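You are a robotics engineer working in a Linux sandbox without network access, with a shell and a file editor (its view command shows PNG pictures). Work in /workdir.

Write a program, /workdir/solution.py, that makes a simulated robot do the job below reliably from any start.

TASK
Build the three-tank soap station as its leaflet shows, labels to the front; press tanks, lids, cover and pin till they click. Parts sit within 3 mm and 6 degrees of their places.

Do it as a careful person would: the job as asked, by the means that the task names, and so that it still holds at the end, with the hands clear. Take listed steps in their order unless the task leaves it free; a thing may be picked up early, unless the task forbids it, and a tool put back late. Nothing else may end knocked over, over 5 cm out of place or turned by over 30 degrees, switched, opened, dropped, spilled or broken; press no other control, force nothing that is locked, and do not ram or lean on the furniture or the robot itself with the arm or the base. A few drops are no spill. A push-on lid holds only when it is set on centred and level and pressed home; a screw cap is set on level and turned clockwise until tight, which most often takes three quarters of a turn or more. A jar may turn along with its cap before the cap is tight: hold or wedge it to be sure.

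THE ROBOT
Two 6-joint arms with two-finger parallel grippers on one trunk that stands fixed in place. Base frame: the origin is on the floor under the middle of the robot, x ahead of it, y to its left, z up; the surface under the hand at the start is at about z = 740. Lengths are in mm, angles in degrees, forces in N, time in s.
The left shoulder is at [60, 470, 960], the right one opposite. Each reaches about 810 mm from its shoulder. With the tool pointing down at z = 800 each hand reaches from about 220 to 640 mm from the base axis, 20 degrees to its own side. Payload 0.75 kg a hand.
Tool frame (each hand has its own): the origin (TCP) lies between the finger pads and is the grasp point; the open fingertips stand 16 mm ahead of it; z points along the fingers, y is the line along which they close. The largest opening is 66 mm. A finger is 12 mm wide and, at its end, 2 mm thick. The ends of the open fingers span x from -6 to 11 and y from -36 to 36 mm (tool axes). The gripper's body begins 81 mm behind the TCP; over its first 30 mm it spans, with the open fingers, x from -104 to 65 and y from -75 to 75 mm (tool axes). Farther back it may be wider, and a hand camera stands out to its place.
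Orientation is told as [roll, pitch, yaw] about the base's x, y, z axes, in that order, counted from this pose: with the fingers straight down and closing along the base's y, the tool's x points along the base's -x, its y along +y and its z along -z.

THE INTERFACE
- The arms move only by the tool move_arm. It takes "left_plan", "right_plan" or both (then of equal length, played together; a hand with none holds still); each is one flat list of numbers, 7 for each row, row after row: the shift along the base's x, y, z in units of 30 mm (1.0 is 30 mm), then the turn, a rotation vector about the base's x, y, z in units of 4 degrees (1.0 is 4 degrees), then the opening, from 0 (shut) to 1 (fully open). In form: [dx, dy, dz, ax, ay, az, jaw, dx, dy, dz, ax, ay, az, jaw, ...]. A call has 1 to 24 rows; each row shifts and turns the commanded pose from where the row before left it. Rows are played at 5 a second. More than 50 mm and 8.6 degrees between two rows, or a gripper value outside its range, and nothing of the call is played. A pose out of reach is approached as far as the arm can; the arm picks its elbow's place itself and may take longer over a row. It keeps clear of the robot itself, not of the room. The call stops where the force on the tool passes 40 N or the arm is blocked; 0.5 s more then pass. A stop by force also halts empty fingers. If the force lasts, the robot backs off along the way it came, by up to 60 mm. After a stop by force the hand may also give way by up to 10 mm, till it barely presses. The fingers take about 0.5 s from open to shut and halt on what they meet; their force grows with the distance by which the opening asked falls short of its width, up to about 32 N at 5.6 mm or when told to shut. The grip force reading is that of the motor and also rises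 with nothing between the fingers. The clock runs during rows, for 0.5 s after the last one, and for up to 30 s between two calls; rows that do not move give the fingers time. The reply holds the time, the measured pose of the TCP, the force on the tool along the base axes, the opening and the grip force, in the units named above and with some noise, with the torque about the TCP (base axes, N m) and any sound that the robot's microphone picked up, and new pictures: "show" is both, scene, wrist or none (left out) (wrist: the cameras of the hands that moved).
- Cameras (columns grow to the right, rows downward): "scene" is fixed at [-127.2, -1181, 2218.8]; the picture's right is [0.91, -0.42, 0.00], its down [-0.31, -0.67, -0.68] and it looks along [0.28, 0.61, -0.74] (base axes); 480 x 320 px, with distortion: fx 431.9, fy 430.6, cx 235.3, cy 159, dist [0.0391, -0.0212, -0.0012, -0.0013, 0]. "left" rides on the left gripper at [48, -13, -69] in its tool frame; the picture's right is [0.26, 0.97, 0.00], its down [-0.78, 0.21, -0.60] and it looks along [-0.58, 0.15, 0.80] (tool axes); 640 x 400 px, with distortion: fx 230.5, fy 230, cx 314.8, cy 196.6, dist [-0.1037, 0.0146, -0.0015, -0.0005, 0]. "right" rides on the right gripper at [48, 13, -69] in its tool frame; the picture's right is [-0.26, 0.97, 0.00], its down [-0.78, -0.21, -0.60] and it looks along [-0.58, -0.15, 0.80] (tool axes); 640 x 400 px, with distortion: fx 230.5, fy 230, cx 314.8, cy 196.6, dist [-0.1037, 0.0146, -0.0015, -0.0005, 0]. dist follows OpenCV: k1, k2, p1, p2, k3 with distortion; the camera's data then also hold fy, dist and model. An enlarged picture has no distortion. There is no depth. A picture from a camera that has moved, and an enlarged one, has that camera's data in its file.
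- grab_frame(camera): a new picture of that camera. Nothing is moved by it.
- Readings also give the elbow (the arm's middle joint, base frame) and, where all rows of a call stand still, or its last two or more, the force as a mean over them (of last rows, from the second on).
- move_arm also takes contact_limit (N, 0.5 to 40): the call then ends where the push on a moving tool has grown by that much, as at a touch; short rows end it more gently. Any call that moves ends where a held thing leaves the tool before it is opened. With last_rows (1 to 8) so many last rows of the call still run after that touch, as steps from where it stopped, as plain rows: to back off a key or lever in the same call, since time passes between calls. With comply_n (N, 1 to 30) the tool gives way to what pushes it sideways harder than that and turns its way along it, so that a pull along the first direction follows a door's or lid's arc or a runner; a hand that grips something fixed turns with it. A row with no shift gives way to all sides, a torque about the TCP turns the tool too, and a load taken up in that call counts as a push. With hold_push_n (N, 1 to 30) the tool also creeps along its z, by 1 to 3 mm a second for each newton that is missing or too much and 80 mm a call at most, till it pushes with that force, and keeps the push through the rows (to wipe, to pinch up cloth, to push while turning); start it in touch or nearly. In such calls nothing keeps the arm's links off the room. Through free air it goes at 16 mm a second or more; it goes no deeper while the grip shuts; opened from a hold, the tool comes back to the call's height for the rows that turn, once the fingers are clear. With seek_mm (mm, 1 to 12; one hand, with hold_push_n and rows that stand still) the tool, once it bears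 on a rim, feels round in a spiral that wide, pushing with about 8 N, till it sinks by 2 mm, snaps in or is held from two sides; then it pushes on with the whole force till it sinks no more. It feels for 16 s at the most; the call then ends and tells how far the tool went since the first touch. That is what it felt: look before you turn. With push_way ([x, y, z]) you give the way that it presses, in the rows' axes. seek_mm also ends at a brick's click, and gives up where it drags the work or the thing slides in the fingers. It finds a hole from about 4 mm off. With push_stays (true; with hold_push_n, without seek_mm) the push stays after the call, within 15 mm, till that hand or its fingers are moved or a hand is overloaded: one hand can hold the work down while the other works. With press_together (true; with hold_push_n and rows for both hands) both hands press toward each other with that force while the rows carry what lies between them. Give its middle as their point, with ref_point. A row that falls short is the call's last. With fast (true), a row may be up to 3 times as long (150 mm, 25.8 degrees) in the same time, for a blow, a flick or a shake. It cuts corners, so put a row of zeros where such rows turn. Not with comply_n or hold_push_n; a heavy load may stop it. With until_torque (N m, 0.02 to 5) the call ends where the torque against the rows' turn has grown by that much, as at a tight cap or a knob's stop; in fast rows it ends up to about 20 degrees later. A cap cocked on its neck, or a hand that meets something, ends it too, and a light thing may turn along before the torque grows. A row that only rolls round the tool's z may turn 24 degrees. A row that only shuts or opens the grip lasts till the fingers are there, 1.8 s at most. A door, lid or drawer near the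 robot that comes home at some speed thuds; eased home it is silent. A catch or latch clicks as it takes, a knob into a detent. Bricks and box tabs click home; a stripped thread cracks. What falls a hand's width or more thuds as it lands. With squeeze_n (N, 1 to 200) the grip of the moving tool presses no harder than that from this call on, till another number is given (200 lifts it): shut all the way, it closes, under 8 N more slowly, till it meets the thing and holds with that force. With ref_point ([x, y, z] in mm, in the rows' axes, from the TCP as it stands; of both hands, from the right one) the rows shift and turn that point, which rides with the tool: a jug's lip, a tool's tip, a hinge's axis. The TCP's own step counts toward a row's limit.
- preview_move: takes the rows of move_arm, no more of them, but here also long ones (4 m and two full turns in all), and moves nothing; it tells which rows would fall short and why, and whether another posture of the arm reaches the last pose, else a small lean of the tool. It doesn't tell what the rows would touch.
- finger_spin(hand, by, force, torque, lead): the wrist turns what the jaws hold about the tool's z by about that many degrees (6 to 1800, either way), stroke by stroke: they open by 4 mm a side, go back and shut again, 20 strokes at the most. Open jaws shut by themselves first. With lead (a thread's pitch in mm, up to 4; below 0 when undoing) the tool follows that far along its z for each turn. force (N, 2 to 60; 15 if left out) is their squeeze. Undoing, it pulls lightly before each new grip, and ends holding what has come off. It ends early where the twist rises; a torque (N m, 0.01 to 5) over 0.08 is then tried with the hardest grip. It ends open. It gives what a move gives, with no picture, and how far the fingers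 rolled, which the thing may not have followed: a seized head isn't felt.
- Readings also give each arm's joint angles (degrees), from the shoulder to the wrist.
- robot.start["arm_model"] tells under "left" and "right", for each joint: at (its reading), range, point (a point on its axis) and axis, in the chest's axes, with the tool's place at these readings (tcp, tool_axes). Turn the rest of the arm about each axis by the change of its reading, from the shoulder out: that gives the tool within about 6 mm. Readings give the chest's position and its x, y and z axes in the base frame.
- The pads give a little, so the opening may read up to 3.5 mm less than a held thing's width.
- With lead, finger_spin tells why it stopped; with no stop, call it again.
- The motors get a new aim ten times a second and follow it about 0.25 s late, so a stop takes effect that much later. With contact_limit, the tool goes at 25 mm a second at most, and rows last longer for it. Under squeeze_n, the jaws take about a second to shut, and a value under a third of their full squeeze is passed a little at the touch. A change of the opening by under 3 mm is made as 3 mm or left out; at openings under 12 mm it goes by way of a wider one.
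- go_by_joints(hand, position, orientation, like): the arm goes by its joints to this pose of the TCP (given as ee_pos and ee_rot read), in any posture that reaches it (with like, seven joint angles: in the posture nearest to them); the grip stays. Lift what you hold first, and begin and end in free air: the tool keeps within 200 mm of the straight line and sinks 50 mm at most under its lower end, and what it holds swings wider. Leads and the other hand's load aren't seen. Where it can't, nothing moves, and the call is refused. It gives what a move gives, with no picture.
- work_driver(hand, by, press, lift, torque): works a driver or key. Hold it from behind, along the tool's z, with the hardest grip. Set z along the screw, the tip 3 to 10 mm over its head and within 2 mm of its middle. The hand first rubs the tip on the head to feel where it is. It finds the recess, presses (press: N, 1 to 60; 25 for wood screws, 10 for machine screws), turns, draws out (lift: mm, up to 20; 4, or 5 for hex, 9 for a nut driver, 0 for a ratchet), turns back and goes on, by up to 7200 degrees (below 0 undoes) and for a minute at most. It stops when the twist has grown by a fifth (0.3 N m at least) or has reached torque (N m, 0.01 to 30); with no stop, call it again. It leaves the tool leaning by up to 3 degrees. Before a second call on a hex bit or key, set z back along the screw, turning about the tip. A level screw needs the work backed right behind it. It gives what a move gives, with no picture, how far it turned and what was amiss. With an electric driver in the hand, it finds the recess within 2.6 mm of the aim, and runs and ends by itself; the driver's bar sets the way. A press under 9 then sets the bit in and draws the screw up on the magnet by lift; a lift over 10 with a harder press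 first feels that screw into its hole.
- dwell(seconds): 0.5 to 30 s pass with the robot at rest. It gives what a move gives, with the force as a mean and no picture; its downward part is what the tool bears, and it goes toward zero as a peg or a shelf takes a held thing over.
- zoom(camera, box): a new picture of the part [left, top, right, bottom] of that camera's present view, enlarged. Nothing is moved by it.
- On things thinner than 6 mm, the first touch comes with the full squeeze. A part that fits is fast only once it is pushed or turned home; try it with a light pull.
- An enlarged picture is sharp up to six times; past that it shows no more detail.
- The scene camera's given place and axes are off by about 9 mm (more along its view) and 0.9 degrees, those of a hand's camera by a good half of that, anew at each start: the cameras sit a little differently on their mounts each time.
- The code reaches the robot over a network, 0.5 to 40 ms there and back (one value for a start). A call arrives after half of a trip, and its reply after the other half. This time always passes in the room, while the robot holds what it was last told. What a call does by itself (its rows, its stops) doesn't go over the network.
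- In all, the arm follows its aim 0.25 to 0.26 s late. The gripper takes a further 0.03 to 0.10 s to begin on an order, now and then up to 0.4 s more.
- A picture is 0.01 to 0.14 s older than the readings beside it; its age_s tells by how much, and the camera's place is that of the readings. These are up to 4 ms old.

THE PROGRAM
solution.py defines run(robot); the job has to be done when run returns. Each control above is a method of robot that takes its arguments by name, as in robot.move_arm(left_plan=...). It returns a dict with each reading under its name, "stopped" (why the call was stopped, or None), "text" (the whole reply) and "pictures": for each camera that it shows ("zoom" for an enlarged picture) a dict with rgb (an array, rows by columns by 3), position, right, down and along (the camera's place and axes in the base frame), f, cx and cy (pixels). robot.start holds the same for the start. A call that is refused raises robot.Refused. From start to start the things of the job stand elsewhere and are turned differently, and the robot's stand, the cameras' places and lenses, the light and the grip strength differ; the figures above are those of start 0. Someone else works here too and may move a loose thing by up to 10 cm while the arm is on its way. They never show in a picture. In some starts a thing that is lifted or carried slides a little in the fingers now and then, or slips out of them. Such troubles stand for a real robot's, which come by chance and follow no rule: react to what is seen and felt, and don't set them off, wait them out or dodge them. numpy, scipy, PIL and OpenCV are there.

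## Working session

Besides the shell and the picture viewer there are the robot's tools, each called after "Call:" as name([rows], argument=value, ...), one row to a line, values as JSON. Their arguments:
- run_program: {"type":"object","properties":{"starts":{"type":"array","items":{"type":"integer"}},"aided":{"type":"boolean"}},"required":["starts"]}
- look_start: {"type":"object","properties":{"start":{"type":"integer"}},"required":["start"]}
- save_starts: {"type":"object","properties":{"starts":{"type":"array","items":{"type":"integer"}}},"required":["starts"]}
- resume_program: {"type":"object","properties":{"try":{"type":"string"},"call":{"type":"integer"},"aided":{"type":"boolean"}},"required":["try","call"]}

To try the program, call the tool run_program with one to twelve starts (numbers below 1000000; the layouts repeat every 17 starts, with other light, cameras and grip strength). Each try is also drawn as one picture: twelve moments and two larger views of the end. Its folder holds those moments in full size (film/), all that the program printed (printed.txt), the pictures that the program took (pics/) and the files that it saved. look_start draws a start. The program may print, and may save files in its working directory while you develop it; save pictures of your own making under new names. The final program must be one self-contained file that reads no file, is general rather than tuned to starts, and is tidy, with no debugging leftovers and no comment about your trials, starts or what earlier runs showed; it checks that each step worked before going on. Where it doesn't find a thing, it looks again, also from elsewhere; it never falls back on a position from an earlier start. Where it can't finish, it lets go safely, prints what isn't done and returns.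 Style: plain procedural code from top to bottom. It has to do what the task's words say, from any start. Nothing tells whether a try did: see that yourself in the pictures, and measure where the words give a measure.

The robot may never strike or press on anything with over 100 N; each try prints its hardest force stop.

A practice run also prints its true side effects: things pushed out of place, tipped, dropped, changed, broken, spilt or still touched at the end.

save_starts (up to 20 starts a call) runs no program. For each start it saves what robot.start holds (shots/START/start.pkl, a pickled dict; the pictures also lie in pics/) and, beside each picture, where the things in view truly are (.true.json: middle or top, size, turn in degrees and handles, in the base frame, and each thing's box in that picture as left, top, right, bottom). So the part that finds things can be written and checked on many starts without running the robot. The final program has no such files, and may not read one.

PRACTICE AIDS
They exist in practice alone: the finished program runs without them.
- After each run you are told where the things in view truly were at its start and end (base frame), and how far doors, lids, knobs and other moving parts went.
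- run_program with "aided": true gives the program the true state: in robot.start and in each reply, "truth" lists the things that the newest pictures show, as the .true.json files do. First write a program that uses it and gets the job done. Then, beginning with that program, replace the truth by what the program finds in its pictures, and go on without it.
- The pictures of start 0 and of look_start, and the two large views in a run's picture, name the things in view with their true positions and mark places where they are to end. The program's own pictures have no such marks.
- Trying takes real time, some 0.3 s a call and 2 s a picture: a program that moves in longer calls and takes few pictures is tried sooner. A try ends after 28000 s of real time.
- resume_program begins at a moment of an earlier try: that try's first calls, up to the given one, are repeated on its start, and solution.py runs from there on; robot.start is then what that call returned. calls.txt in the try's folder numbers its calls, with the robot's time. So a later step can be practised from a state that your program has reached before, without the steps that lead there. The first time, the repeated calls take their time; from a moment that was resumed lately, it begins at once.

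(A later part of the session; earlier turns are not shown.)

```bash
cd /workdir; cat src/10_geom.py src/20_shapes.py src/25_arm.py
```

```text
import contextlib
import functools
import itertools
from types import SimpleNamespace as Record

import cv2
import numpy as np
from scipy.optimize import least_squares
from scipy.spatial import ConvexHull
from scipy.spatial.transform import Rotation

# ----------------------------------------------------------------------------
# Rigid poses (4 x 4, mm) and small steps (3 shifts in mm, 3 turns in degrees)
# ----------------------------------------------------------------------------

DEG = np.pi / 180
EX, EY, EZ = np.eye(3)


def unit(v):
    return v / np.maximum(np.linalg.norm(v, axis=-1, keepdims=True), 1e-9)


def turn(axis, degrees):
    """Rotation matrices; like the helpers below, it also takes stacks."""
    vector = np.asarray(axis, float) * (np.asarray(degrees, float)[..., None] * DEG)
    return Rotation.from_rotvec(vector.reshape(-1, 3)).as_matrix().reshape(*vector.shape, 3)


def rotvec(R):
    return Rotation.from_matrix(R.reshape(-1, 3, 3)).as_rotvec().reshape(R.shape[:-1]) / DEG


def pose(position=(0, 0, 0), R=np.eye(3)):
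    T = np.zeros((*np.broadcast_shapes(np.shape(position)[:-1], R.shape[:-2]), 4, 4))
    T[..., :3, :3], T[..., :3, 3], T[..., 3, 3] = R, position, 1
    return T


def inv(T):
    R = np.swapaxes(T[..., :3, :3], -1, -2)
    return pose(-(R @ T[..., :3, 3:])[..., 0], R)


def apply(T, points):
    origin = T[..., :3, 3] if T.ndim == 2 or np.ndim(points) == 1 else T[..., None, :3, 3]
    return np.asarray(points, float) @ np.swapaxes(T[..., :3, :3], -1, -2) + origin


def shifted(T, shift):
    return pose(T[..., :3, 3] + shift, T[..., :3, :3])


def stepped(T, step):
    """T shifted, and turned about its own origin, in the axes of its parent frame."""
    step = np.asarray(step, float)
    return pose(T[..., :3, 3] + step[..., :3], turn(step[..., 3:], 1) @ T[..., :3, :3])


def step_between(A, B):
    R = B[..., :3, :3] @ np.swapaxes(A[..., :3, :3], -1, -2)
    return np.concatenate([B[..., :3, 3] - A[..., :3, 3], rotvec(R)], -1)


def gap(A, B):
    """Distance and angle between two poses."""
    step = step_between(A, B)
    return np.linalg.norm(step[..., :3], axis=-1), np.linalg.norm(step[..., 3:], axis=-1)


def tilt_of(T):
    return np.arccos(np.clip(T[2, 2], -1, 1)) / DEG


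def covariance(*sigmas):
    return np.diag(np.array(sigmas, float) ** 2)


def information(*sigmas):
    return np.linalg.inv(covariance(*sigmas))


# ----------------------------------------------------------------------------
# Shapes: unions of convex solids, with lines drawn on their faces
# ----------------------------------------------------------------------------

def solid(points, bevel=0.0):
    points = np.array(points, float)
    hull = ConvexHull(points)
    rounded = np.round(hull.equations * [1e3, 1e3, 1e3, 20]) + 0.0
    _, first, face = np.unique(rounded, axis=0, return_index=True, return_inverse=True)
    face, planes, edges = face.ravel(), hull.equations[first], []
    for i, neighbours in enumerate(hull.neighbors):
        for k, j in enumerate(neighbours):
            n1, n2 = planes[face[i], :3], planes[face[j], :3]
            if i < j and n1 @ n2 < 0.9999:
                edges.append((*np.delete(hull.simplices[i], k), n1, n2))
    return Record(points=points, planes=planes, edges=edges, bevel=bevel, triangles=points[hull.simplices],
                  low=points.min(0), high=points.max(0))


def box(x0, x1, y0, y1, z0, z1, bevel=0.0):
    return solid(list(itertools.product((x0, x1), (y0, y1), (z0, z1))), bevel)


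def circle(x, y, z, radius, n=20):
    a = np.arange(n) * 2 * np.pi / n
    return np.c_[x + radius * np.cos(a), y + radius * np.sin(a), np.full(n, float(z))]


def lathe(x, y, *profile):
    """A round solid from (radius, height) pairs."""
    return solid(np.vstack([circle(x, y, z, r) for r, z in profile]))


def rectangle(x0, x1, y0, y1, z):
    return [(x0, y0, z), (x1, y0, z), (x1, y1, z), (x0, y1, z)]


def outline(points, normal=EZ):
    """A closed line on a face, such as the rim of a hole or of a label."""
    n = len(points)
    edges = [(i, (i + 1) % n, np.array(normal, float), np.array(normal, float)) for i in range(n)]
    return Record(points=np.array(points, float), planes=None, edges=edges, bevel=0.0)


def depth_outside(planes, points):
    """For each point and solid, a lower bound of the distance (below zero inside)."""
    flat = points @ planes.flat[:, :3].T + planes.flat[:, 3]
    return np.maximum.reduceat(flat, planes.starts, axis=-1)


def stack_planes(blocks):
    return Record(flat=np.vstack(blocks), starts=np.cumsum([0] + [len(b) for b in blocks[:-1]]))


def make_shape(parts, spacing, slop=0.0):
    """Samples every edge of the parts that is not buried in, or flush with, another part.
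    The slop is how far (mm) the edges in a picture may be from those of the shape."""
    solids = [p for p in parts if p.planes is not None]
    planes = stack_planes([p.planes for p in solids])
    corners, rows, offset = np.vstack([p.points for p in parts]), [], 0
    for part in parts:
        for a, b, n1, n2 in part.edges:
            n = max(1, round(np.linalg.norm(part.points[a] - part.points[b]) / spacing))
            drawn = part.planes is None
            rows += [(a + offset, b + offset, (k + 0.5) / n, *n1, *n2, part.bevel, drawn)
                     for k in range(n)]
        offset += len(part.points)
    rows = np.array(rows)
    a, b = corners[rows[:, 0].astype(int)], corners[rows[:, 1].astype(int)]
    points, n1, n2, drawn = a + (b - a) * rows[:, 2:3], rows[:, 3:6], rows[:, 6:9], rows[:, 10] > 0
    along1, along2 = unit(n2 - n1 * np.sum(n1 * n2, 1)[:, None]), unit(n1 - n2 * np.sum(n1 * n2, 1)[:, None])

    def inside(p):
        return depth_outside(planes, p).min(1) < 0

    covered1, covered2 = inside(points + 0.1 * n1 - 0.2 * along1), inside(points + 0.1 * n2 - 0.2 * along2)
    beyond = inside(points + 0.1 * unit(n1 + n2))
    keep = drawn | ~((covered1 & covered2) | ((covered1 | covered2) & ~beyond))
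    return Record(points=points[keep], tangent=unit(b - a)[keep], n1=n1[keep], n2=n2[keep],
                  bevel=rows[keep, 9], smooth=((np.sum(n1 * n2, 1) > 0.85) & ~drawn)[keep],
                  source=rows[keep, :3], corners=corners, solids=solids, planes=planes, slop=slop,
                  low=corners.min(0), high=corners.max(0), centre=(corners.min(0) + corners.max(0)) / 2,
                  radius=np.linalg.norm(np.ptp(corners, axis=0)) / 2)


def ray_hits(shape, start, ends, far=1.0):
    """Which lines from one point toward the ends pass through the shape."""
    flat, starts = shape.planes.flat, shape.planes.starts
    slope = (ends - start) @ flat[:, :3].T
    slope[np.abs(slope) < 1e-9] = 1e-9
    t = -(flat[:, :3] @ start + flat[:, 3]) / slope
    enter = np.maximum.reduceat(np.where(slope < 0, t, 0.0), starts, axis=1)
    leave = np.minimum.reduceat(np.where(slope > 0, t, far), starts, axis=1)
    return (enter < leave).any(1)


def surface_points(solids, spacing):
    """Points about that far apart on the solids: their corners, then their edges, then their faces."""
    rims, faces = [s.points for s in solids], []
    for a, b in [s.points[list(edge[:2])] for s in solids for edge in s.edges]:
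        rims.append(np.linspace(a, b, int(1.5 * np.linalg.norm(b - a) / spacing) + 2))
    for a, b, c in np.vstack([s.triangles for s in solids]):
        n = int(2 * max(np.linalg.norm(b - a), np.linalg.norm(c - a), np.linalg.norm(c - b)) / spacing) + 1
        i, j = np.triu_indices(n + 1)
        faces.append(a + np.outer(i, b - a) / n + np.outer(j - i, c - a) / n)
    points = np.vstack(rims + faces)
    return points[np.unique(np.round(points / spacing) + 0.0, axis=0, return_index=True)[1]]


def box_gap(shape, columns):
    return np.maximum(shape.low[:, None] - columns, columns - shape.high[:, None]).max(0)


def clearance(points, slack, obstacles, enough=15.0):
    """For each set of points, the least distance from the obstacles, less each point's slack."""
    least, count = np.full(len(points), enough), points.shape[1]
    columns, reach = np.ascontiguousarray(points.transpose(2, 0, 1)), enough + np.broadcast_to(slack, count)
    low, high = columns.min(2).T, columns.max(2).T
    for shape, T in obstacles:
        middle = apply(T, shape.centre)
        sets = np.flatnonzero(np.linalg.norm(middle - np.clip(middle, low, high), axis=1) < shape.radius + reach.max())
        if len(sets) == 0:
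            continue
        local = T[:3, :3].T @ (columns[:, sets].reshape(3, -1) - T[:3, 3:])
        near = np.flatnonzero(box_gap(shape, local) < np.tile(reach, len(sets)))
        local, row, spare = local[:, near], sets[near // count], reach[near % count]
        for piece in shape.solids if len(near) else ():
            if (close := box_gap(piece, local) < spare).any():
                distance = (piece.planes[:, :3] @ local[:, close] + piece.planes[:, 3:]).max(0)
                np.minimum.at(least, row[close], distance - spare[close] + enough)
    return least


# ----------------------------------------------------------------------------
# The kit. Each part's frame is as it sits in the stand: x to the back, z up
# ----------------------------------------------------------------------------

RACK_HOLES = (205, 280, 355)


def stand_parts():
    parts = [box(-40, 40, -108, 108, 0, 10, 0.8), box(32, 40, -93, 93, 10, 20, 0.5),
             box(-32, 32, -94, 94, 62, 78), box(-18, -13, -94, 94, 78, 81.8), box(23, 28, -94, 94, 78, 81.8)]
    for side in (-1, 1):
        parts += [box(-21.5, 31.5, 94 * side, 108 * side, 10, 200, 0.3), outline(circle(5, 101 * side, 200, 4.45))]
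    for y in (-60, 0, 60):
        parts += [outline(circle(5, y, 78, 10.4)), outline(rectangle(-28, -22, y - 15.6, y + 15.6, 78))]
    for y in (-90, -30, 30, 90):
        section = ((-3.4, 78), (3.4, 78), (-3.4, 90), (3.4, 90), (0, 98))
        parts.append(solid([(x, y + dy, z) for x in (-10, 20) for dy, z in section]))
    return parts


def board_parts():
    """The board round the stand's first place, with the holders that the parts come in."""
    parts = [box(-184, 133.5, -418.5, 418.5, -10, 0, 1.5), box(-168, -132, 180, 380, 0, 34, 0.5),
             box(-62, -58, 165, 395, 0, 32), lathe(-155, -125, (11.5, 0), (11.5, 14.5))]
    parts += [box(-155, -105, y - 4.5, y + 4.5, 0, 18) for y in (-340, -220)]
    return parts + [outline(circle(-150, y, 34, 10.4)) for y in RACK_HOLES]


def walls(x, y, thickness, z0, z1):
    return [box(-x, thickness - x, -y, y, z0, z1), box(x - thickness, x, -y, y, z0, z1),
            box(-x, x, -y, thickness - y, z0, z1), box(-x, x, y - thickness, y, z0, z1)]


def pan_parts():
    floor = solid([(x, y * side, z) for x, y in ((-36, 92.5), (31, 92.5), (36, 87.5)) for side in (-1, 1) for z in (0, 4)])
    return [floor, box(-61.3, -36, -14.5, 14.5, 0, 16, 1.0), *walls(36, 89.3, 2.5, 4, 12)]


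def pump_parts():
    return [lathe(0, 0, (3, 0), (3, 8)), lathe(0, 0, (8, 8), (10, 10), (10, 32)), lathe(0, 0, (15, 32), (15, 35.7)),
            lathe(0, 0, (8, 35.7), (8, 50), (6, 52)), lathe(0, 0, (8.1, 41.5), (8.1, 44))]


def plate_parts():
    tongue = solid([(x, y * side, z) for y, z in ((15, 28), (15, 15.8), (13, 12.9)) for side in (-1, 1) for x in (4.7, 9.6)])
    return [box(-9.8, -0.5, -22, 22, 0, 28, 1.2), box(-9.8, 9.7, -22, 22, 28, 36, 1.2), tongue]


def tank_parts():
    label = [(-23, y, z) for y, z in ((-20, 41), (20, 41), (20, 69), (-20, 69))]
    return [box(-23, 23, -26, 26, 0, 4), *walls(23, 26, 2.3, 4, 98), outline(label, -EX),
            outline(circle(0, 0, 0, 8.2), -EZ), outline(circle(0, 0, 4, 8.2))]


def lid_parts():
    return [box(-23, 23, -26, 26, 6.3, 17, 1.4), box(-20, 20, -23, 23, 0, 6.3, 1.0)]


def cover_parts():
    pegs = [lathe(0, y, (2.8, 0), (4, 2), (4, 12)) for y in (-101, 101)]
    boss = [lathe(0, 0, (9.8, 22), (9.8, 35.5)), outline(circle(0, 0, 35.5, 4.4))]
    return [box(-25, 25, -107.8, 107.8, 12, 21.8, 1.5), *boss, *pegs]


def pin_parts():
    flag = box(-3, 3, -12.6, 12.6, 13.9, 35.3, 1.8)
    return [lathe(0, 0, (2.4, 0), (3.9, 1.4), (3.9, 10.8)), lathe(0, 0, (6.9, 10.8), (6.9, 13.9)), flag]


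def finger_parts(side):
    """One finger with its tip's inner face at y = 0, in the tool's frame."""
    def inner(z):
        return 0.1 * (16 - z)

    wedge = [(x, y, 16) for x in (-2, 8.1) for y in (0, 1.65)] + [(-14, 25.5, -37.5)]
    wedge += [(x, y, z) for x, z in ((18.7, -37.5), (18.7, -55), (-27.3, -55)) for y in (inner(z), 25.5)]
    knuckle = [(x, y, z) for x, z, _ in circle(18.3, -49.4, 0, 9.1, 16) for y in (inner(z), 25.5)]
    window = [(x, inner(z), z) for x, z in ((1.85, -1.2), (10.2, -43.4), (-15.4, -49.1))]
    mirror = np.array([1, side, 1])
    return [solid(wedge * mirror), solid(knuckle * mirror), box(-15, 19.4, 7.3 * side, 25.5 * side, -81, -55),
            outline(window * mirror, (0, -side, 0))]


def moved_parts(parts, shift):
    return [outline(p.points + shift, p.edges[0][2]) if p.planes is None else solid(p.points + shift, p.bevel)
            for p in parts]


def fingers_shape(width):
    return make_shape([p for side in (-1, 1) for p in moved_parts(finger_parts(side), side * width / 2 * EY)], 1.5)


STAND = make_shape(stand_parts(), 3)
BOARD = make_shape(board_parts(), 5)
HOLDERS = make_shape(board_parts()[1:], 50)
FINGERS = {side: make_shape(finger_parts(side), 20) for side in (-1, 1)}


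def finger_blockers(T, width):
    return [(FINGERS[side], T @ pose(side * width / 2 * EY)) for side in (-1, 1)]


# ----------------------------------------------------------------------------
# Arm kinematics. Joints are counted for both arms as for the right one
# ----------------------------------------------------------------------------

UPPER_ARM, FOREARM, HAND = np.array([60.0, 0, 300]), 300.0, 199.7
JOINT_AXES = (EZ, EY, EY, EZ, EY, EZ)
JOINT_LINKS = (0 * EZ, UPPER_ARM, FOREARM * EZ, 0 * EZ, 0 * EZ, HAND * EZ)
JOINT_LOW = np.array([-120, -80, 24, -170, 10, -170.0])    # inside the real ranges, and clear of the
JOINT_HIGH = np.array([120, 69, 160, 170, 110, 170.0])     # stretched elbow and the straight wrist
AIM_LOW, AIM_HIGH = np.array([(-174, -103, 16, -174, 4, -174), (174, 69.8, 176, 174, 125, 174)])
MIRROR = {"left": np.array([-1, 1, 1, -1, 1, -1]), "right": np.ones(6)}


def forward(joints):
    """The tool's pose from the shoulder, and each joint's place and axis."""
    R, p, places, axes = np.eye(3), np.zeros((*joints.shape[:-1], 3)), [], []
    for j, (axis, link) in enumerate(zip(JOINT_AXES, JOINT_LINKS)):
        R = R @ turn(axis, joints[..., j])
        places.append(p)
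        axes.append(R @ axis)
        p = p + R @ link
    return pose(p, R), np.stack(places, -2), np.stack(axes, -2)


def jacobian(joints):
    """The tool's step for one degree of each joint."""
    T, places, axes = forward(joints)
    return np.hstack([np.cross(axes, T[:3, 3] - places) * DEG, axes]).T


def backward(T):
    """The joints for tool poses from the shoulder: elbow up, wrist bent the one way."""
    x, y, z = np.moveaxis(T[..., :3, 3] - HAND * T[..., :3, 2], -1, 0)
    upper, offset = np.linalg.norm(UPPER_ARM), np.arctan2(UPPER_ARM[0], UPPER_ARM[2])
    bend = np.arccos(np.clip((x * x + y * y + z * z - upper ** 2 - FOREARM ** 2) / (2 * upper * FOREARM), -1, 1))
    lean = np.arctan2(np.hypot(x, y), z) - np.arctan2(FOREARM * np.sin(bend), upper + FOREARM * np.cos(bend))
    waist, shoulder, elbow = np.arctan2(y, x) / DEG, (lean - offset) / DEG, (bend + offset) / DEG
    W = turn(EY, -shoulder - elbow) @ turn(EZ, -waist) @ T[..., :3, :3]
    wrist = (np.arctan2(W[..., 1, 2], W[..., 0, 2]), np.arccos(np.clip(W[..., 2, 2], -1, 1)),
             np.arctan2(W[..., 2, 1], -W[..., 2, 0]))
    return np.stack([waist, shoulder, elbow, *(np.array(wrist) / DEG)], -1)


def joint_room(joints):
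    """How many degrees the nearest joint limit is away."""
    return np.minimum(joints - JOINT_LOW, JOINT_HIGH - joints).min(-1)


def read_pose(reply, hand):
    R = Rotation.from_euler("xyz", reply[hand + "_ee_rot"], degrees=True).as_matrix()
    return pose(reply[hand + "_ee_pos"], R @ np.diag([-1.0, 1, -1]))


def joints_near(joints, T):
    """Joint readings, sharpened by the finer reading of the tool's pose from the shoulder."""
    J, weight = jacobian(joints), information(0.15, 0.15, 0.15, 0.05, 0.05, 0.05)
    miss = step_between(forward(joints)[0], T)
    return joints + np.linalg.solve(J.T @ weight @ J + np.eye(6) / 0.1 ** 2, J.T @ weight @ miss)


def read_joints(reply, hand, shoulder):
    joints = np.delete(reply[hand + "_joint angles"], 2) * MIRROR[hand]
    return joints_near(joints, shifted(read_pose(reply, hand), -shoulder))
```

```bash
cd /workdir; cat src/30_vision.py src/40_motion.py
```

```text
# ----------------------------------------------------------------------------
# Pictures, and fitting a shape's edges to them
# ----------------------------------------------------------------------------

def camera_of(picture):
    u, _, vt = np.linalg.svd(np.array([picture["right"], picture["down"], picture["along"]]).T)
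    return pose(picture["position"], u @ vt)


def make_view(picture, T, cast, fingers):
    """A picture without distortion, with its camera's pose and colour cast, and the fingers before it."""
    rgb, f = np.asarray(picture["rgb"]), picture["f"]
    K = np.array([[f, 0, picture["cx"]], [0, picture.get("fy", f), picture["cy"]], [0, 0, 1.0]])
    if picture.get("dist") is not None:
        maps = cv2.initUndistortRectifyMap(K, np.array(picture["dist"], float), None, K,
                                           rgb.shape[1::-1], cv2.CV_32FC1)
        rgb = cv2.remap(rgb, *maps, cv2.INTER_CUBIC, borderMode=cv2.BORDER_REPLICATE)
    return Record(rgb=rgb, K=K, T=T, cast=cast, fingers=fingers, size=np.array(rgb.shape[1::-1]), cache={})


def halved(view, times=1):
    for _ in range(times):
        if "half" not in view.cache:
            rgb = cv2.pyrDown(view.rgb)
            view.cache["half"] = Record(rgb=rgb, K=view.K * [[0.5], [0.5], [1]], cast=view.cast, fingers=view.fingers,
                                        size=np.array(rgb.shape[1::-1]), cache={})
        view.cache["half"].T, view = view.T, view.cache["half"]
    return view


def project(view, points):
    p = (points - view.T[:3, 3]) @ view.T[:3, :3]
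    return p[..., :2] / np.maximum(p[..., 2:], 1.0) * view.K[[0, 1], [0, 1]] + view.K[:2, 2], p[..., 2]


def rays(view, pixels):
    flat = (np.asarray(pixels, float) - view.K[:2, 2]) / view.K[[0, 1], [0, 1]]
    return np.concatenate([flat, np.ones_like(flat[..., :1])], -1) @ view.T[:3, :3].T


def in_picture(view, pixels, depth, margin=4):
    return (depth > 15) & np.all((pixels > margin) & (pixels < view.size - 1 - margin), -1)


def gradients(image, blur):
    image = cv2.GaussianBlur(image.astype(np.float32), (0, 0), blur)
    return [cv2.Sobel(image, cv2.CV_32F, *d, scale=1 / 8).reshape(*image.shape[:2], -1) for d in ((1, 0), (0, 1))]


def brightness_gradients(view):
    if "light" not in view.cache:
        view.cache["light"] = gradients(100 * np.log(view.rgb + np.float32(40)), 1.0)
    return view.cache["light"]


def chroma(rgb):
    """Red and blue against green, as logarithms."""
    light = np.log(cv2.GaussianBlur(rgb.astype(np.float32), (0, 0), 1.0) + 8)
    return light[..., ::2] - light[..., 1:2]


def colour_map(view, colour):
    """How plainly each pixel has a colour, from 0 to 1."""
    if colour not in view.cache:
        red, blue = np.moveaxis(chroma(view.rgb) - np.float32(view.cast), -1, 0)
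        lead = {"green": lambda: np.minimum(-red - 0.03, -blue + 0.02) / 0.15,
                "blue": lambda: np.minimum(-red - 0.04, blue) / 0.13,
                "red": lambda: (red + 1.1 * blue - 0.1) / 0.3,
                "orange": lambda: np.minimum(red + 0.1 * blue - 0.2, -blue - 0.3) / 0.17,
                "amber": lambda: np.minimum(((red - blue) * (view.rgb[..., 1] / np.float32(160) + 0.4) - 0.38) / 0.22,
                                            (red + 0.3 * blue + 0.02) / 0.08),
                "grey": lambda: (0.16 - np.hypot(red, blue)) / 0.09}[colour]()
        view.cache[colour] = np.clip(lead, 0, 1)
    return view.cache[colour]


def colour_gradients(view, colour):
    if ("slope", colour) not in view.cache:
        view.cache["slope", colour] = gradients(colour_map(view, colour), 1.3)
    return view.cache["slope", colour]


def behind(view, points, others):
    """Which points the fingers or other things hide from the camera."""
    eye, hidden = view.T[:3, 3], np.zeros(len(points), bool)
    for shape, T in [(finger, view.T @ T) for finger, T in view.fingers] + list(others):
        lines, middle = points - eye, apply(T, shape.centre) - eye
        share = np.clip(lines @ middle / np.sum(lines * lines, 1), 0, 1)
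        near = (np.linalg.norm(lines * share[:, None] - middle, axis=1) < shape.radius) & ~hidden
        if near.any():
            back = inv(T)
            hidden[near] = ray_hits(shape, apply(back, eye), apply(back, points[near]))
    return hidden


def visible_edges(shape, T, view, others=()):
    """The shape's edge samples that the view shows: where, which way, and whether on its outline."""
    eye = apply(inv(T), view.T[:3, 3])
    sight = unit(eye - shape.points)
    front1, front2 = np.sum(shape.n1 * sight, 1) > 0, np.sum(shape.n2 * sight, 1) > 0
    rim = front1 != front2
    index = np.flatnonzero((rim | (front1 & ~shape.smooth)) & in_picture(view, *project(view, apply(T, shape.points))))
    sight, rim, points, tangent = sight[index], rim[index], shape.points[index], shape.tangent[index]
    n1, n2, bevel = shape.n1[index], shape.n2[index], shape.bevel[index, None]
    across = np.cross(tangent, sight)
    lengthwise = np.linalg.norm(across, axis=1) < 0.15
    across = unit(across) * np.where(np.sum(across * (n1 + n2), 1) < 0, -1, 1)[:, None]
    hidden = lengthwise | ray_hits(shape, eye, points + 0.5 * sight + 0.15 * unit(n1 + n2))
    outer = rim & ~ray_hits(shape, eye, points + 0.7 * across, far=9.0)
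    points = points + bevel * (np.where(rim[:, None], across, unit(n1 + n2)) - n1 - n2)
    world = apply(T, points)
    keep = ~hidden & ~behind(view, world + 1.5 * sight @ T[:3, :3].T, others)
    world, across = world[keep], across[keep] @ T[:3, :3].T
    pixels, depth = project(view, world)
    way = unit(project(view, world + 0.1 * tangent[keep] @ T[:3, :3].T)[0] - pixels)
    normal = np.c_[-way[:, 1], way[:, 0]]
    normal *= np.where(np.sum(normal * (project(view, world + 0.1 * across)[0] - pixels), 1) < 0, -1, 1)[:, None]
    return Record(index=index[keep], points=points[keep], pixels=pixels, depth=depth, normal=normal,
                  outer=outer[keep], view=view)


def sample_gradient(grads, edges, reach):
    """The gradient across and along each edge, on a line of pixels across it."""
    n, offsets = edges.normal[:, None], np.arange(-reach, reach + 1)[None, :, None]
    way = np.stack([-n[..., 1], n[..., 0]], -1)
    total = 0
    for side in (-1.5, 0, 1.5):
        at = (edges.pixels[:, None] + offsets * n + side * way).astype(np.float32)
        total = total + np.array([cv2.remap(g, at, None, cv2.INTER_LINEAR).reshape(*at.shape[:2], -1) for g in grads]) / 3
    return total[0] * n[..., :1] + total[1] * n[..., 1:], total[0] * way[..., :1] + total[1] * way[..., 1:]


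def edge_candidates(edges, reach, colour, count=4):
    """The best few picture edges near each sample: offsets (px) and merits (0 to 1)."""
    across, along = sample_gradient(brightness_gradients(edges.view), edges, reach)
    strength = np.linalg.norm(across, axis=-1)
    merit = np.maximum(strength - 1.5 * np.linalg.norm(along, axis=-1) - 0.4, 0)
    merit = merit / (merit + 1.5)
    if colour:
        fall = -sample_gradient(colour_gradients(edges.view, colour), edges, reach)[0][..., 0]
        fall = np.maximum(fall, 0)
        merit = np.where(edges.outer[:, None], merit * (0.15 + fall / (fall + 0.04)), merit * 0.5)
    left, middle, right = strength[:, :-2], strength[:, 1:-1], strength[:, 2:]
    merit = np.where((middle > left) & (middle >= right), merit[:, 1:-1], 0)
    offset = np.arange(1 - reach, reach) + np.clip(0.5 * (left - right) / np.minimum(left - 2 * middle + right, -1e-6), -.5, .5)
    best = np.argsort(-merit, axis=1)[:, :count]
    return np.take_along_axis(offset, best, 1), np.take_along_axis(merit, best, 1)


def pixel_slopes(edges, world, origin):
    """How each sample moves across its edge (px) with a step of the pose."""
    view = edges.view
    p = (world - view.T[:3, 3]) @ view.T[:3, :3]
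    n = edges.normal * view.K[[0, 1], [0, 1]] / p[:, 2:]
    g = np.c_[n, -np.sum(n * p[:, :2], 1) / p[:, 2]] @ view.T[:3, :3].T
    return np.c_[g, np.cross(world - origin, g) * DEG]


def match_edges(edges, world, sigma):
    """Each sample's likeliest picture edge: its offset from the sample and a robust weight."""
    moved = np.sum((project(edges.view, world)[0] - edges.pixels) * edges.normal, 1)
    miss = edges.offsets - moved[:, None]
    weight = edges.merits / (1 + (miss / sigma) ** 2) ** 2
    best = np.argmax(weight, 1)[:, None]
    return np.take_along_axis(miss, best, 1)[:, 0], np.take_along_axis(weight, best, 1)[:, 0]


def pull_of_edges(sets, T, sigma, slop):
    """The normal equations that draw the samples onto their picture edges, and how much of them match."""
    H, g, total = np.zeros((6, 6)), np.zeros(6), 0.0
    for edges in sets:
        world = apply(T, edges.points)
        miss, weight = match_edges(edges, world, sigma)
        J = pixel_slopes(edges, world, T[:3, 3])
        noise = max(0.5, sigma / 3) ** 2 + (slop * edges.view.K[0, 0] / edges.depth) ** 2
        share = weight * min(1.0, 60 / len(weight)) / noise
        H, g, total = H + J.T @ (J * share[:, None]), g + J.T @ (share * miss), total + weight.sum()
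    return H, g, total


def fit_pose(shape, T, views, prior, colour=None, others=(), reaches=(12, 6, 4), anchor=None):
    """Refines a pose on the views' edges, held toward the anchor by the prior's information.
    The score is that of the closest match; the pose then allows for the shape's slop."""
    anchor = T if anchor is None else anchor
    result = Record(T=T, matched=T, info=np.zeros((6, 6)), score=0.0, count=0, worth=0.0)
    for reach in reaches:
        sets = [e for e in (visible_edges(shape, T, v, others) for v in views) if len(e.index) > 3]
        count = sum(len(e.index) for e in sets)
        if count < 12:
            return result
        for edges in sets:
            edges.offsets, edges.merits = edge_candidates(edges, reach + 1, colour)
        for sigma in np.array([0.6, 0.45, 0.3, 0.25]) * reach:
            H, g, _ = pull_of_edges(sets, T, sigma, 0.0)
            T = stepped(T, np.linalg.solve(H + prior, g + prior @ step_between(T, anchor)))
    H, g, total = pull_of_edges(sets, T, sigma, shape.slop)
    chance = sum(np.sum(np.where(edges.outer | (colour is None), 0.24, 0.12)) for edges in sets)
    return Record(T=stepped(T, np.linalg.solve(H + prior, g + prior @ step_between(T, anchor))), matched=T, info=H,
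                  score=total / count, count=count, worth=total - chance)


def edge_maps(view, spread, colour=None):
    """For each direction, how near each pixel is to an edge (or to the colour's outline) facing that way."""
    key = ("maps", spread, colour)
    if key not in view.cache:
        gx, gy = colour_gradients(view, colour) if colour else brightness_gradients(view)
        gx, gy, maps = gx.mean(-1), gy.mean(-1), []
        disc = cv2.getStructuringElement(cv2.MORPH_ELLIPSE, (2 * spread + 1,) * 2)
        for a in np.arange(16 if colour else 8) * np.pi / 8:
            c, s = np.float32(np.cos(a)), np.float32(np.sin(a))
            across, along = cv2.blur(gx * c + gy * s, (3, 3)), cv2.blur(np.abs(gy * c - gx * s), (3, 3))
            merit = np.maximum((-30 * across - 30 * along if colour else np.abs(across) - 1.5 * along) - 0.3, 0)
            near = cv2.GaussianBlur(cv2.dilate(merit / (merit + 1.5), disc), (0, 0), 0.7 * spread)
            maps.append(np.uint8(255 * near + 0.5))
        view.cache[key] = np.array(maps)
    return view.cache[key]


def score_steps(edges, T, steps, spread, colour=None, most=250):
    """How well the edges would lie on the picture after each of many steps of the pose."""
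    use = np.flatnonzero(edges.outer) if colour else np.arange(len(edges.index))
    if len(use) < 8:
        return np.zeros(len(steps))
    use = use[::len(use) // most + 1]
    turns = Rotation.from_rotvec(steps[:, 3:] * DEG).as_matrix()
    world = (edges.points[use] @ T[:3, :3].T) @ turns.transpose(0, 2, 1) + (T[:3, 3] + steps[:, :3])[:, None]
    pixels, depth = project(edges.view, world)
    seen = in_picture(edges.view, pixels, depth)
    x, y = np.moveaxis(np.where(seen[..., None], pixels + 0.5, 0).astype(int), -1, 0)
    maps = edge_maps(edges.view, spread, colour)
    direction = np.round(np.arctan2(edges.normal[use, 1], edges.normal[use, 0]) * 8 / np.pi).astype(int) % len(maps)
    return np.where(seen, maps[direction, y, x] / 255, 0.15).mean(1)


def best_steps(shape, T, view, steps, spread, colour, others, count):
    """The poses after the best few of the steps that differ in the picture."""
    scores = score_steps(visible_edges(shape, T, view, others), T, steps, spread, colour)
    corners, found = shape.corners[::len(shape.corners) // 12 + 1], []
    for i in np.argsort(-scores)[:150]:
        guess = stepped(T, steps[i])
        pixels = project(view, apply(guess, corners))[0]
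        if all(np.median(np.linalg.norm(pixels - p, axis=1)) > 1.5 * spread for _, p in found):
            found.append((guess, pixels))
            if len(found) == count:
                break
    return [guess for guess, _ in found]


def search_pose(shape, T, view, cov, colour=None, others=(), tries=3, samples=1500):
    """A few likely poses round T, by random steps that narrow on the best."""
    rng, root = np.random.default_rng(1), np.linalg.cholesky(cov).T
    poses = best_steps(shape, T, view, rng.normal(size=(samples, 6)) @ root, 6, colour, others, tries)
    for k, spread in enumerate((6, 4, 2)):
        steps = rng.normal(size=(500, 6)) @ root * rng.random((500, 1)) * 0.4 / 2 ** k
        scores = [score_steps(visible_edges(shape, guess, view, others), guess, steps, spread, colour) for guess in poses]
        poses = [stepped(guess, steps[np.argsort(-score)[:4]].mean(0)) for guess, score in zip(poses, scores)]
    return poses


def coarseness(shape, T, cov, view):
    """How often to halve a view till the doubt of the pose spans a few pixels only."""
    depth = max(project(view, apply(T, shape.centre))[1], 40)
    doubt = np.sqrt(np.diag(cov)[:3].max() + np.diag(cov)[3:].max() * (0.7 * shape.radius * DEG) ** 2)
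    scale = view.K[0, 0] / depth
    return int(np.clip(min(np.log2(doubt * scale / 4), np.log2(shape.radius * scale / 22)), 0, 3))


def locate(shape, T, cov, views, colour=None, others=(), tries=2, samples=1500):
    """The best fit of a shape that is thought to be at T, with that covariance, in views from one place."""
    prior, fits = np.linalg.inv(cov), []
    coarse = coarseness(shape, T, cov, views[0])
    for guess in [T] + search_pose(shape, T, halved(views[0], coarse), cov, colour, others, tries, samples):
        steps = [halved(views[0], k) for k in range(coarse, 0, -1)]
        if len(views) > 1:
            closer = int(np.log2(views[-1].K[0, 0] / views[0].K[0, 0]))
            steps += [views[0]] + [halved(views[-1], k) for k in range(closer - 1, 0, -1)]
        for view in steps:
            guess = fit_pose(shape, guess, [view], prior, colour, others, (6, 4), T).matched
        fit = fit_pose(shape, guess, views, prior, colour, others, (7, 4) if steps else (9, 6, 4), T)
        step = step_between(T, fit.T)
        fit.merit, fit.cov = fit.score - 0.003 * step @ prior @ step, np.linalg.inv(fit.info + prior)
        fits.append(fit)
    return max(fits, key=lambda fit: fit.merit)


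# ----------------------------------------------------------------------------
# Moving an arm. The joints lag their aim by sag and friction, which are learnt
# on the way; the aim is kept by counting the rows
# ----------------------------------------------------------------------------

FULL_WIDTH = 66.0
TOUCH = 16.0                                                  # N; less may be the joints' friction
FRICTION = np.array([0.22, 0.85, 0.55, 0.3, 0.3, 0.3])        # degrees
STIFFNESS = np.array([3.5, 3.1, 6.5, 0.9, 2.0, 0.3])          # N m per degree


class Trouble(Exception):
    """A step did not go as planned."""


def make_arm(start, hand):
    shoulder = np.array(start["arm_model"][hand]["point"][1]) + [0, 0, round(start["chest position"][2])]
    joints = read_joints(start, hand, shoulder)
    side = 1 if hand == "left" else -1
    return Record(hand=hand, side=side, shoulder=shoulder, joints=joints, parked=np.array([12.0 * side, -25, 105, 0, 85, 0]),
                  aim=forward(joints)[0], lag=np.outer(FRICTION, (0, 1, 0)), lean=np.zeros(6),
                  lag_cov=np.array([np.diag([0.3, 0.1 * f, 1.0]) for f in FRICTION]),
                  lens=start["pictures"][hand], camera=inv(read_pose(start, hand)) @ camera_of(start["pictures"][hand]),
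                  cast=np.median(chroma(start["pictures"][hand]["rgb"]), axis=(0, 1)), error=np.zeros(18),
                  opening=FULL_WIDTH, width=FULL_WIDTH, held=None, way_back=[])


def take_readings(cell, reply):
    cell.heard, cell.reply = cell.heard + reply["text"], reply
    if "heard" in reply["text"] or reply["stopped"]: note("HEARD", [l for l in reply["text"].split("\n") if not l.startswith(("left", "right", "chest", "time_s"))], reply["stopped"])
    for arm in cell.arms:
        arm.joints = read_joints(reply, arm.hand, arm.shoulder)
        arm.width = reply[arm.hand + "_width"]


def force_on(cell, arm):
    return np.linalg.norm(cell.reply[arm.hand + "_contact_force"])


def base_pose(arm):
    return stepped(pose(arm.shoulder), arm.error[6:12])


def tool_pose(arm, joints=None):
    """Where the tool truly is at these readings, by the errors learnt so far."""
    return base_pose(arm) @ forward((arm.joints if joints is None else joints) + arm.error[:6])[0]


def joints_for(arm, T):
    return backward(inv(base_pose(arm)) @ T) - arm.error[:6]


def lag_terms(arm, joints):
    """What each joint's lag is made of: a constant, friction against its last move, and the lever of the weight."""
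    T, places, axes = forward(joints)
    return np.c_[np.ones(6), arm.lean, np.cross(axes, apply(T, -100 * EZ) - places)[:, 2] / 400]


def learn_lag(arm, travel):
    """One Kalman step for each joint that was last driven one way."""
    seen, terms = backward(arm.aim) - arm.joints, lag_terms(arm, arm.joints)
    note("   lag", arm.hand, *np.round(np.r_[travel, arm.joints, seen, arm.lean], 2))
    arm.lag_cov += np.diag([0.003 + 0.001 * travel, 0.0001 + 0.00005 * travel, 0.0001 * travel])
    for j in np.flatnonzero(arm.lean):
        h, P = terms[j], arm.lag_cov[j]
        gain = P @ h / (h @ P @ h + 0.1 ** 2)
        arm.lag[j] += gain * np.clip(seen[j] - h @ arm.lag[j], -1.5, 1.5)
        arm.lag_cov[j] = P - np.outer(gain, h @ P)
    arm.lag[:, 1] = np.clip(arm.lag[:, 1], 0.3 * FRICTION, 2.5 * FRICTION)


def aim_by_joints(cell, arm, joints):
    """Sends the arm to a posture by its joints, which also tells for sure what its aim is."""
    aim = forward(np.clip(joints, AIM_LOW, AIM_HIGH))[0]
    angles = Rotation.from_matrix(aim[:3, :3] @ np.diag([-1.0, 1, -1])).as_euler("xyz", degrees=True)
    with contextlib.suppress(cell.robot.Refused):
        take_readings(cell, cell.robot.go_by_joints(
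            hand=arm.hand, position=(aim[:3, 3] + arm.shoulder).tolist(), orientation=angles.tolist(),
            like=np.insert(joints * MIRROR[arm.hand], 2, 0).tolist()))
        arm.aim = aim


def aim_anew(cell, arm):
    """Aims the arm at where it stands, after a move that was cut short."""
    arm.aim, arm.lean = forward(arm.joints)[0], np.zeros(6)
    aim_by_joints(cell, arm, arm.joints + np.sum(arm.lag * lag_terms(arm, arm.joints), 1))


def send_aims(cell, arm, aims):
    """Plays tool poses as rows. Returns why the robot stopped, if it did."""
    poses = [arm.aim]
    for aim in aims:
        step = step_between(poses[-1], aim)
        count = int(max(np.linalg.norm(step[:3]) / 48, np.linalg.norm(step[3:]) / 8.3)) + 1
        poses += list(stepped(poses[-1], np.outer(np.arange(1, count + 1) / count, step)))
    poses = np.array(poses)
    rows = np.c_[step_between(poses[:-1], poses[1:]) / [30, 30, 30, 4, 4, 4], np.full(len(poses) - 1, arm.opening / FULL_WIDTH)]
    for first in range(0, len(rows), 24):
        reply = cell.robot.move_arm(**{arm.hand + "_plan": rows[first:first + 24].ravel().tolist()})
        take_readings(cell, reply)
        if reply["stopped"]:
            aim_anew(cell, arm)
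            return reply["stopped"]
        arm.aim = poses[min(first + 24, len(rows))]
    return None


def drive(cell, arm, path, torque=None):
    """Moves through joint angles, one a row: through free air, or else with a torque on top to press with."""
    start, reached, aims = arm.joints, arm.joints, []
    for joints in path:
        arm.lean = np.sign(joints - reached) * (np.abs(joints - reached) > 0.04)
        reached = np.where(arm.lean, joints, reached)
        aims.append(joints + np.sum(arm.lag * lag_terms(arm, joints), 1) + (0 if torque is None else torque / STIFFNESS))
    if stopped := send_aims(cell, arm, forward(np.clip(aims, AIM_LOW, AIM_HIGH))[0]):
        raise Trouble(f"the {arm.hand} arm stopped: {stopped}")
    if torque is None:
        note("   drive", len(path), step_between(forward(path[-1])[0], forward(arm.joints)[0])[:3], cell.reply[arm.hand + "_contact_force"], (10 * (path[-1] - start)).round().astype(int), (100 * (arm.joints - path[-1])).round().astype(int), (100 * arm.lag[:, 1]).round().astype(int))
        if force_on(cell, arm) > 28 or np.abs(arm.joints - path[-1]).max() > 4:
            aim_anew(cell, arm)
            raise Trouble(f"the {arm.hand} arm is held up")
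        if force_on(cell, arm) < TOUCH:
            learn_lag(arm, np.abs(arm.joints - start).max())


def relax(cell, arm):
    """Takes the push off the tool, leaving it where it is."""
    drive(cell, arm, [arm.joints], np.zeros(6))


def joint_path(start, end, speed=1.0):
    """Rows from one posture to another, slowing toward the end."""
    poses = forward(np.linspace(start, end, 9))[0]
    distance, angle = gap(poses[:-1], poses[1:])
    count = int(max(distance.max() / 36, angle.max() / 7) * 8 / speed) + 1
    shares = np.r_[np.arange(1, count), count - 0.4, count - 0.1, count] / count
    return start + np.outer(shares, end - start)


def torque_for(arm, force):
    return jacobian(arm.joints)[:3].T @ force / (1000 * DEG)


def move_tool(cell, arm, end, step=8.0):
    path = line_path(arm, end, step)
    if joint_room(path).min() < -5 or np.abs(np.diff(np.vstack([arm.joints, path]), axis=0)).max() > 25:
        raise Trouble(f"the {arm.hand} arm cannot go straight there")
    drive(cell, arm, path)


def settle(cell, arm, T, within, tries=4):
    """Corrects the tool's pose till it is off by less than so many mm and degrees, or touches something."""
    for _ in range(tries):
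        if max(gap(tool_pose(arm), T)) < within or force_on(cell, arm) > TOUCH:
            break
        move_tool(cell, arm, T, 4.0)


def set_jaw(cell, arm, opening):
    arm.opening = opening
    if stopped := send_aims(cell, arm, [arm.aim, arm.aim]):
        raise Trouble(f"the {arm.hand} hand stopped: {stopped}")


def line_path(arm, end, step=8.0):
    start = tool_pose(arm)
    distance, angle = gap(start, end)
    count = int(max(distance / step, angle * 4 / step)) + 1
    return joints_for(arm, stepped(start, np.outer(np.arange(1, count + 1) / count, step_between(start, end))))
```

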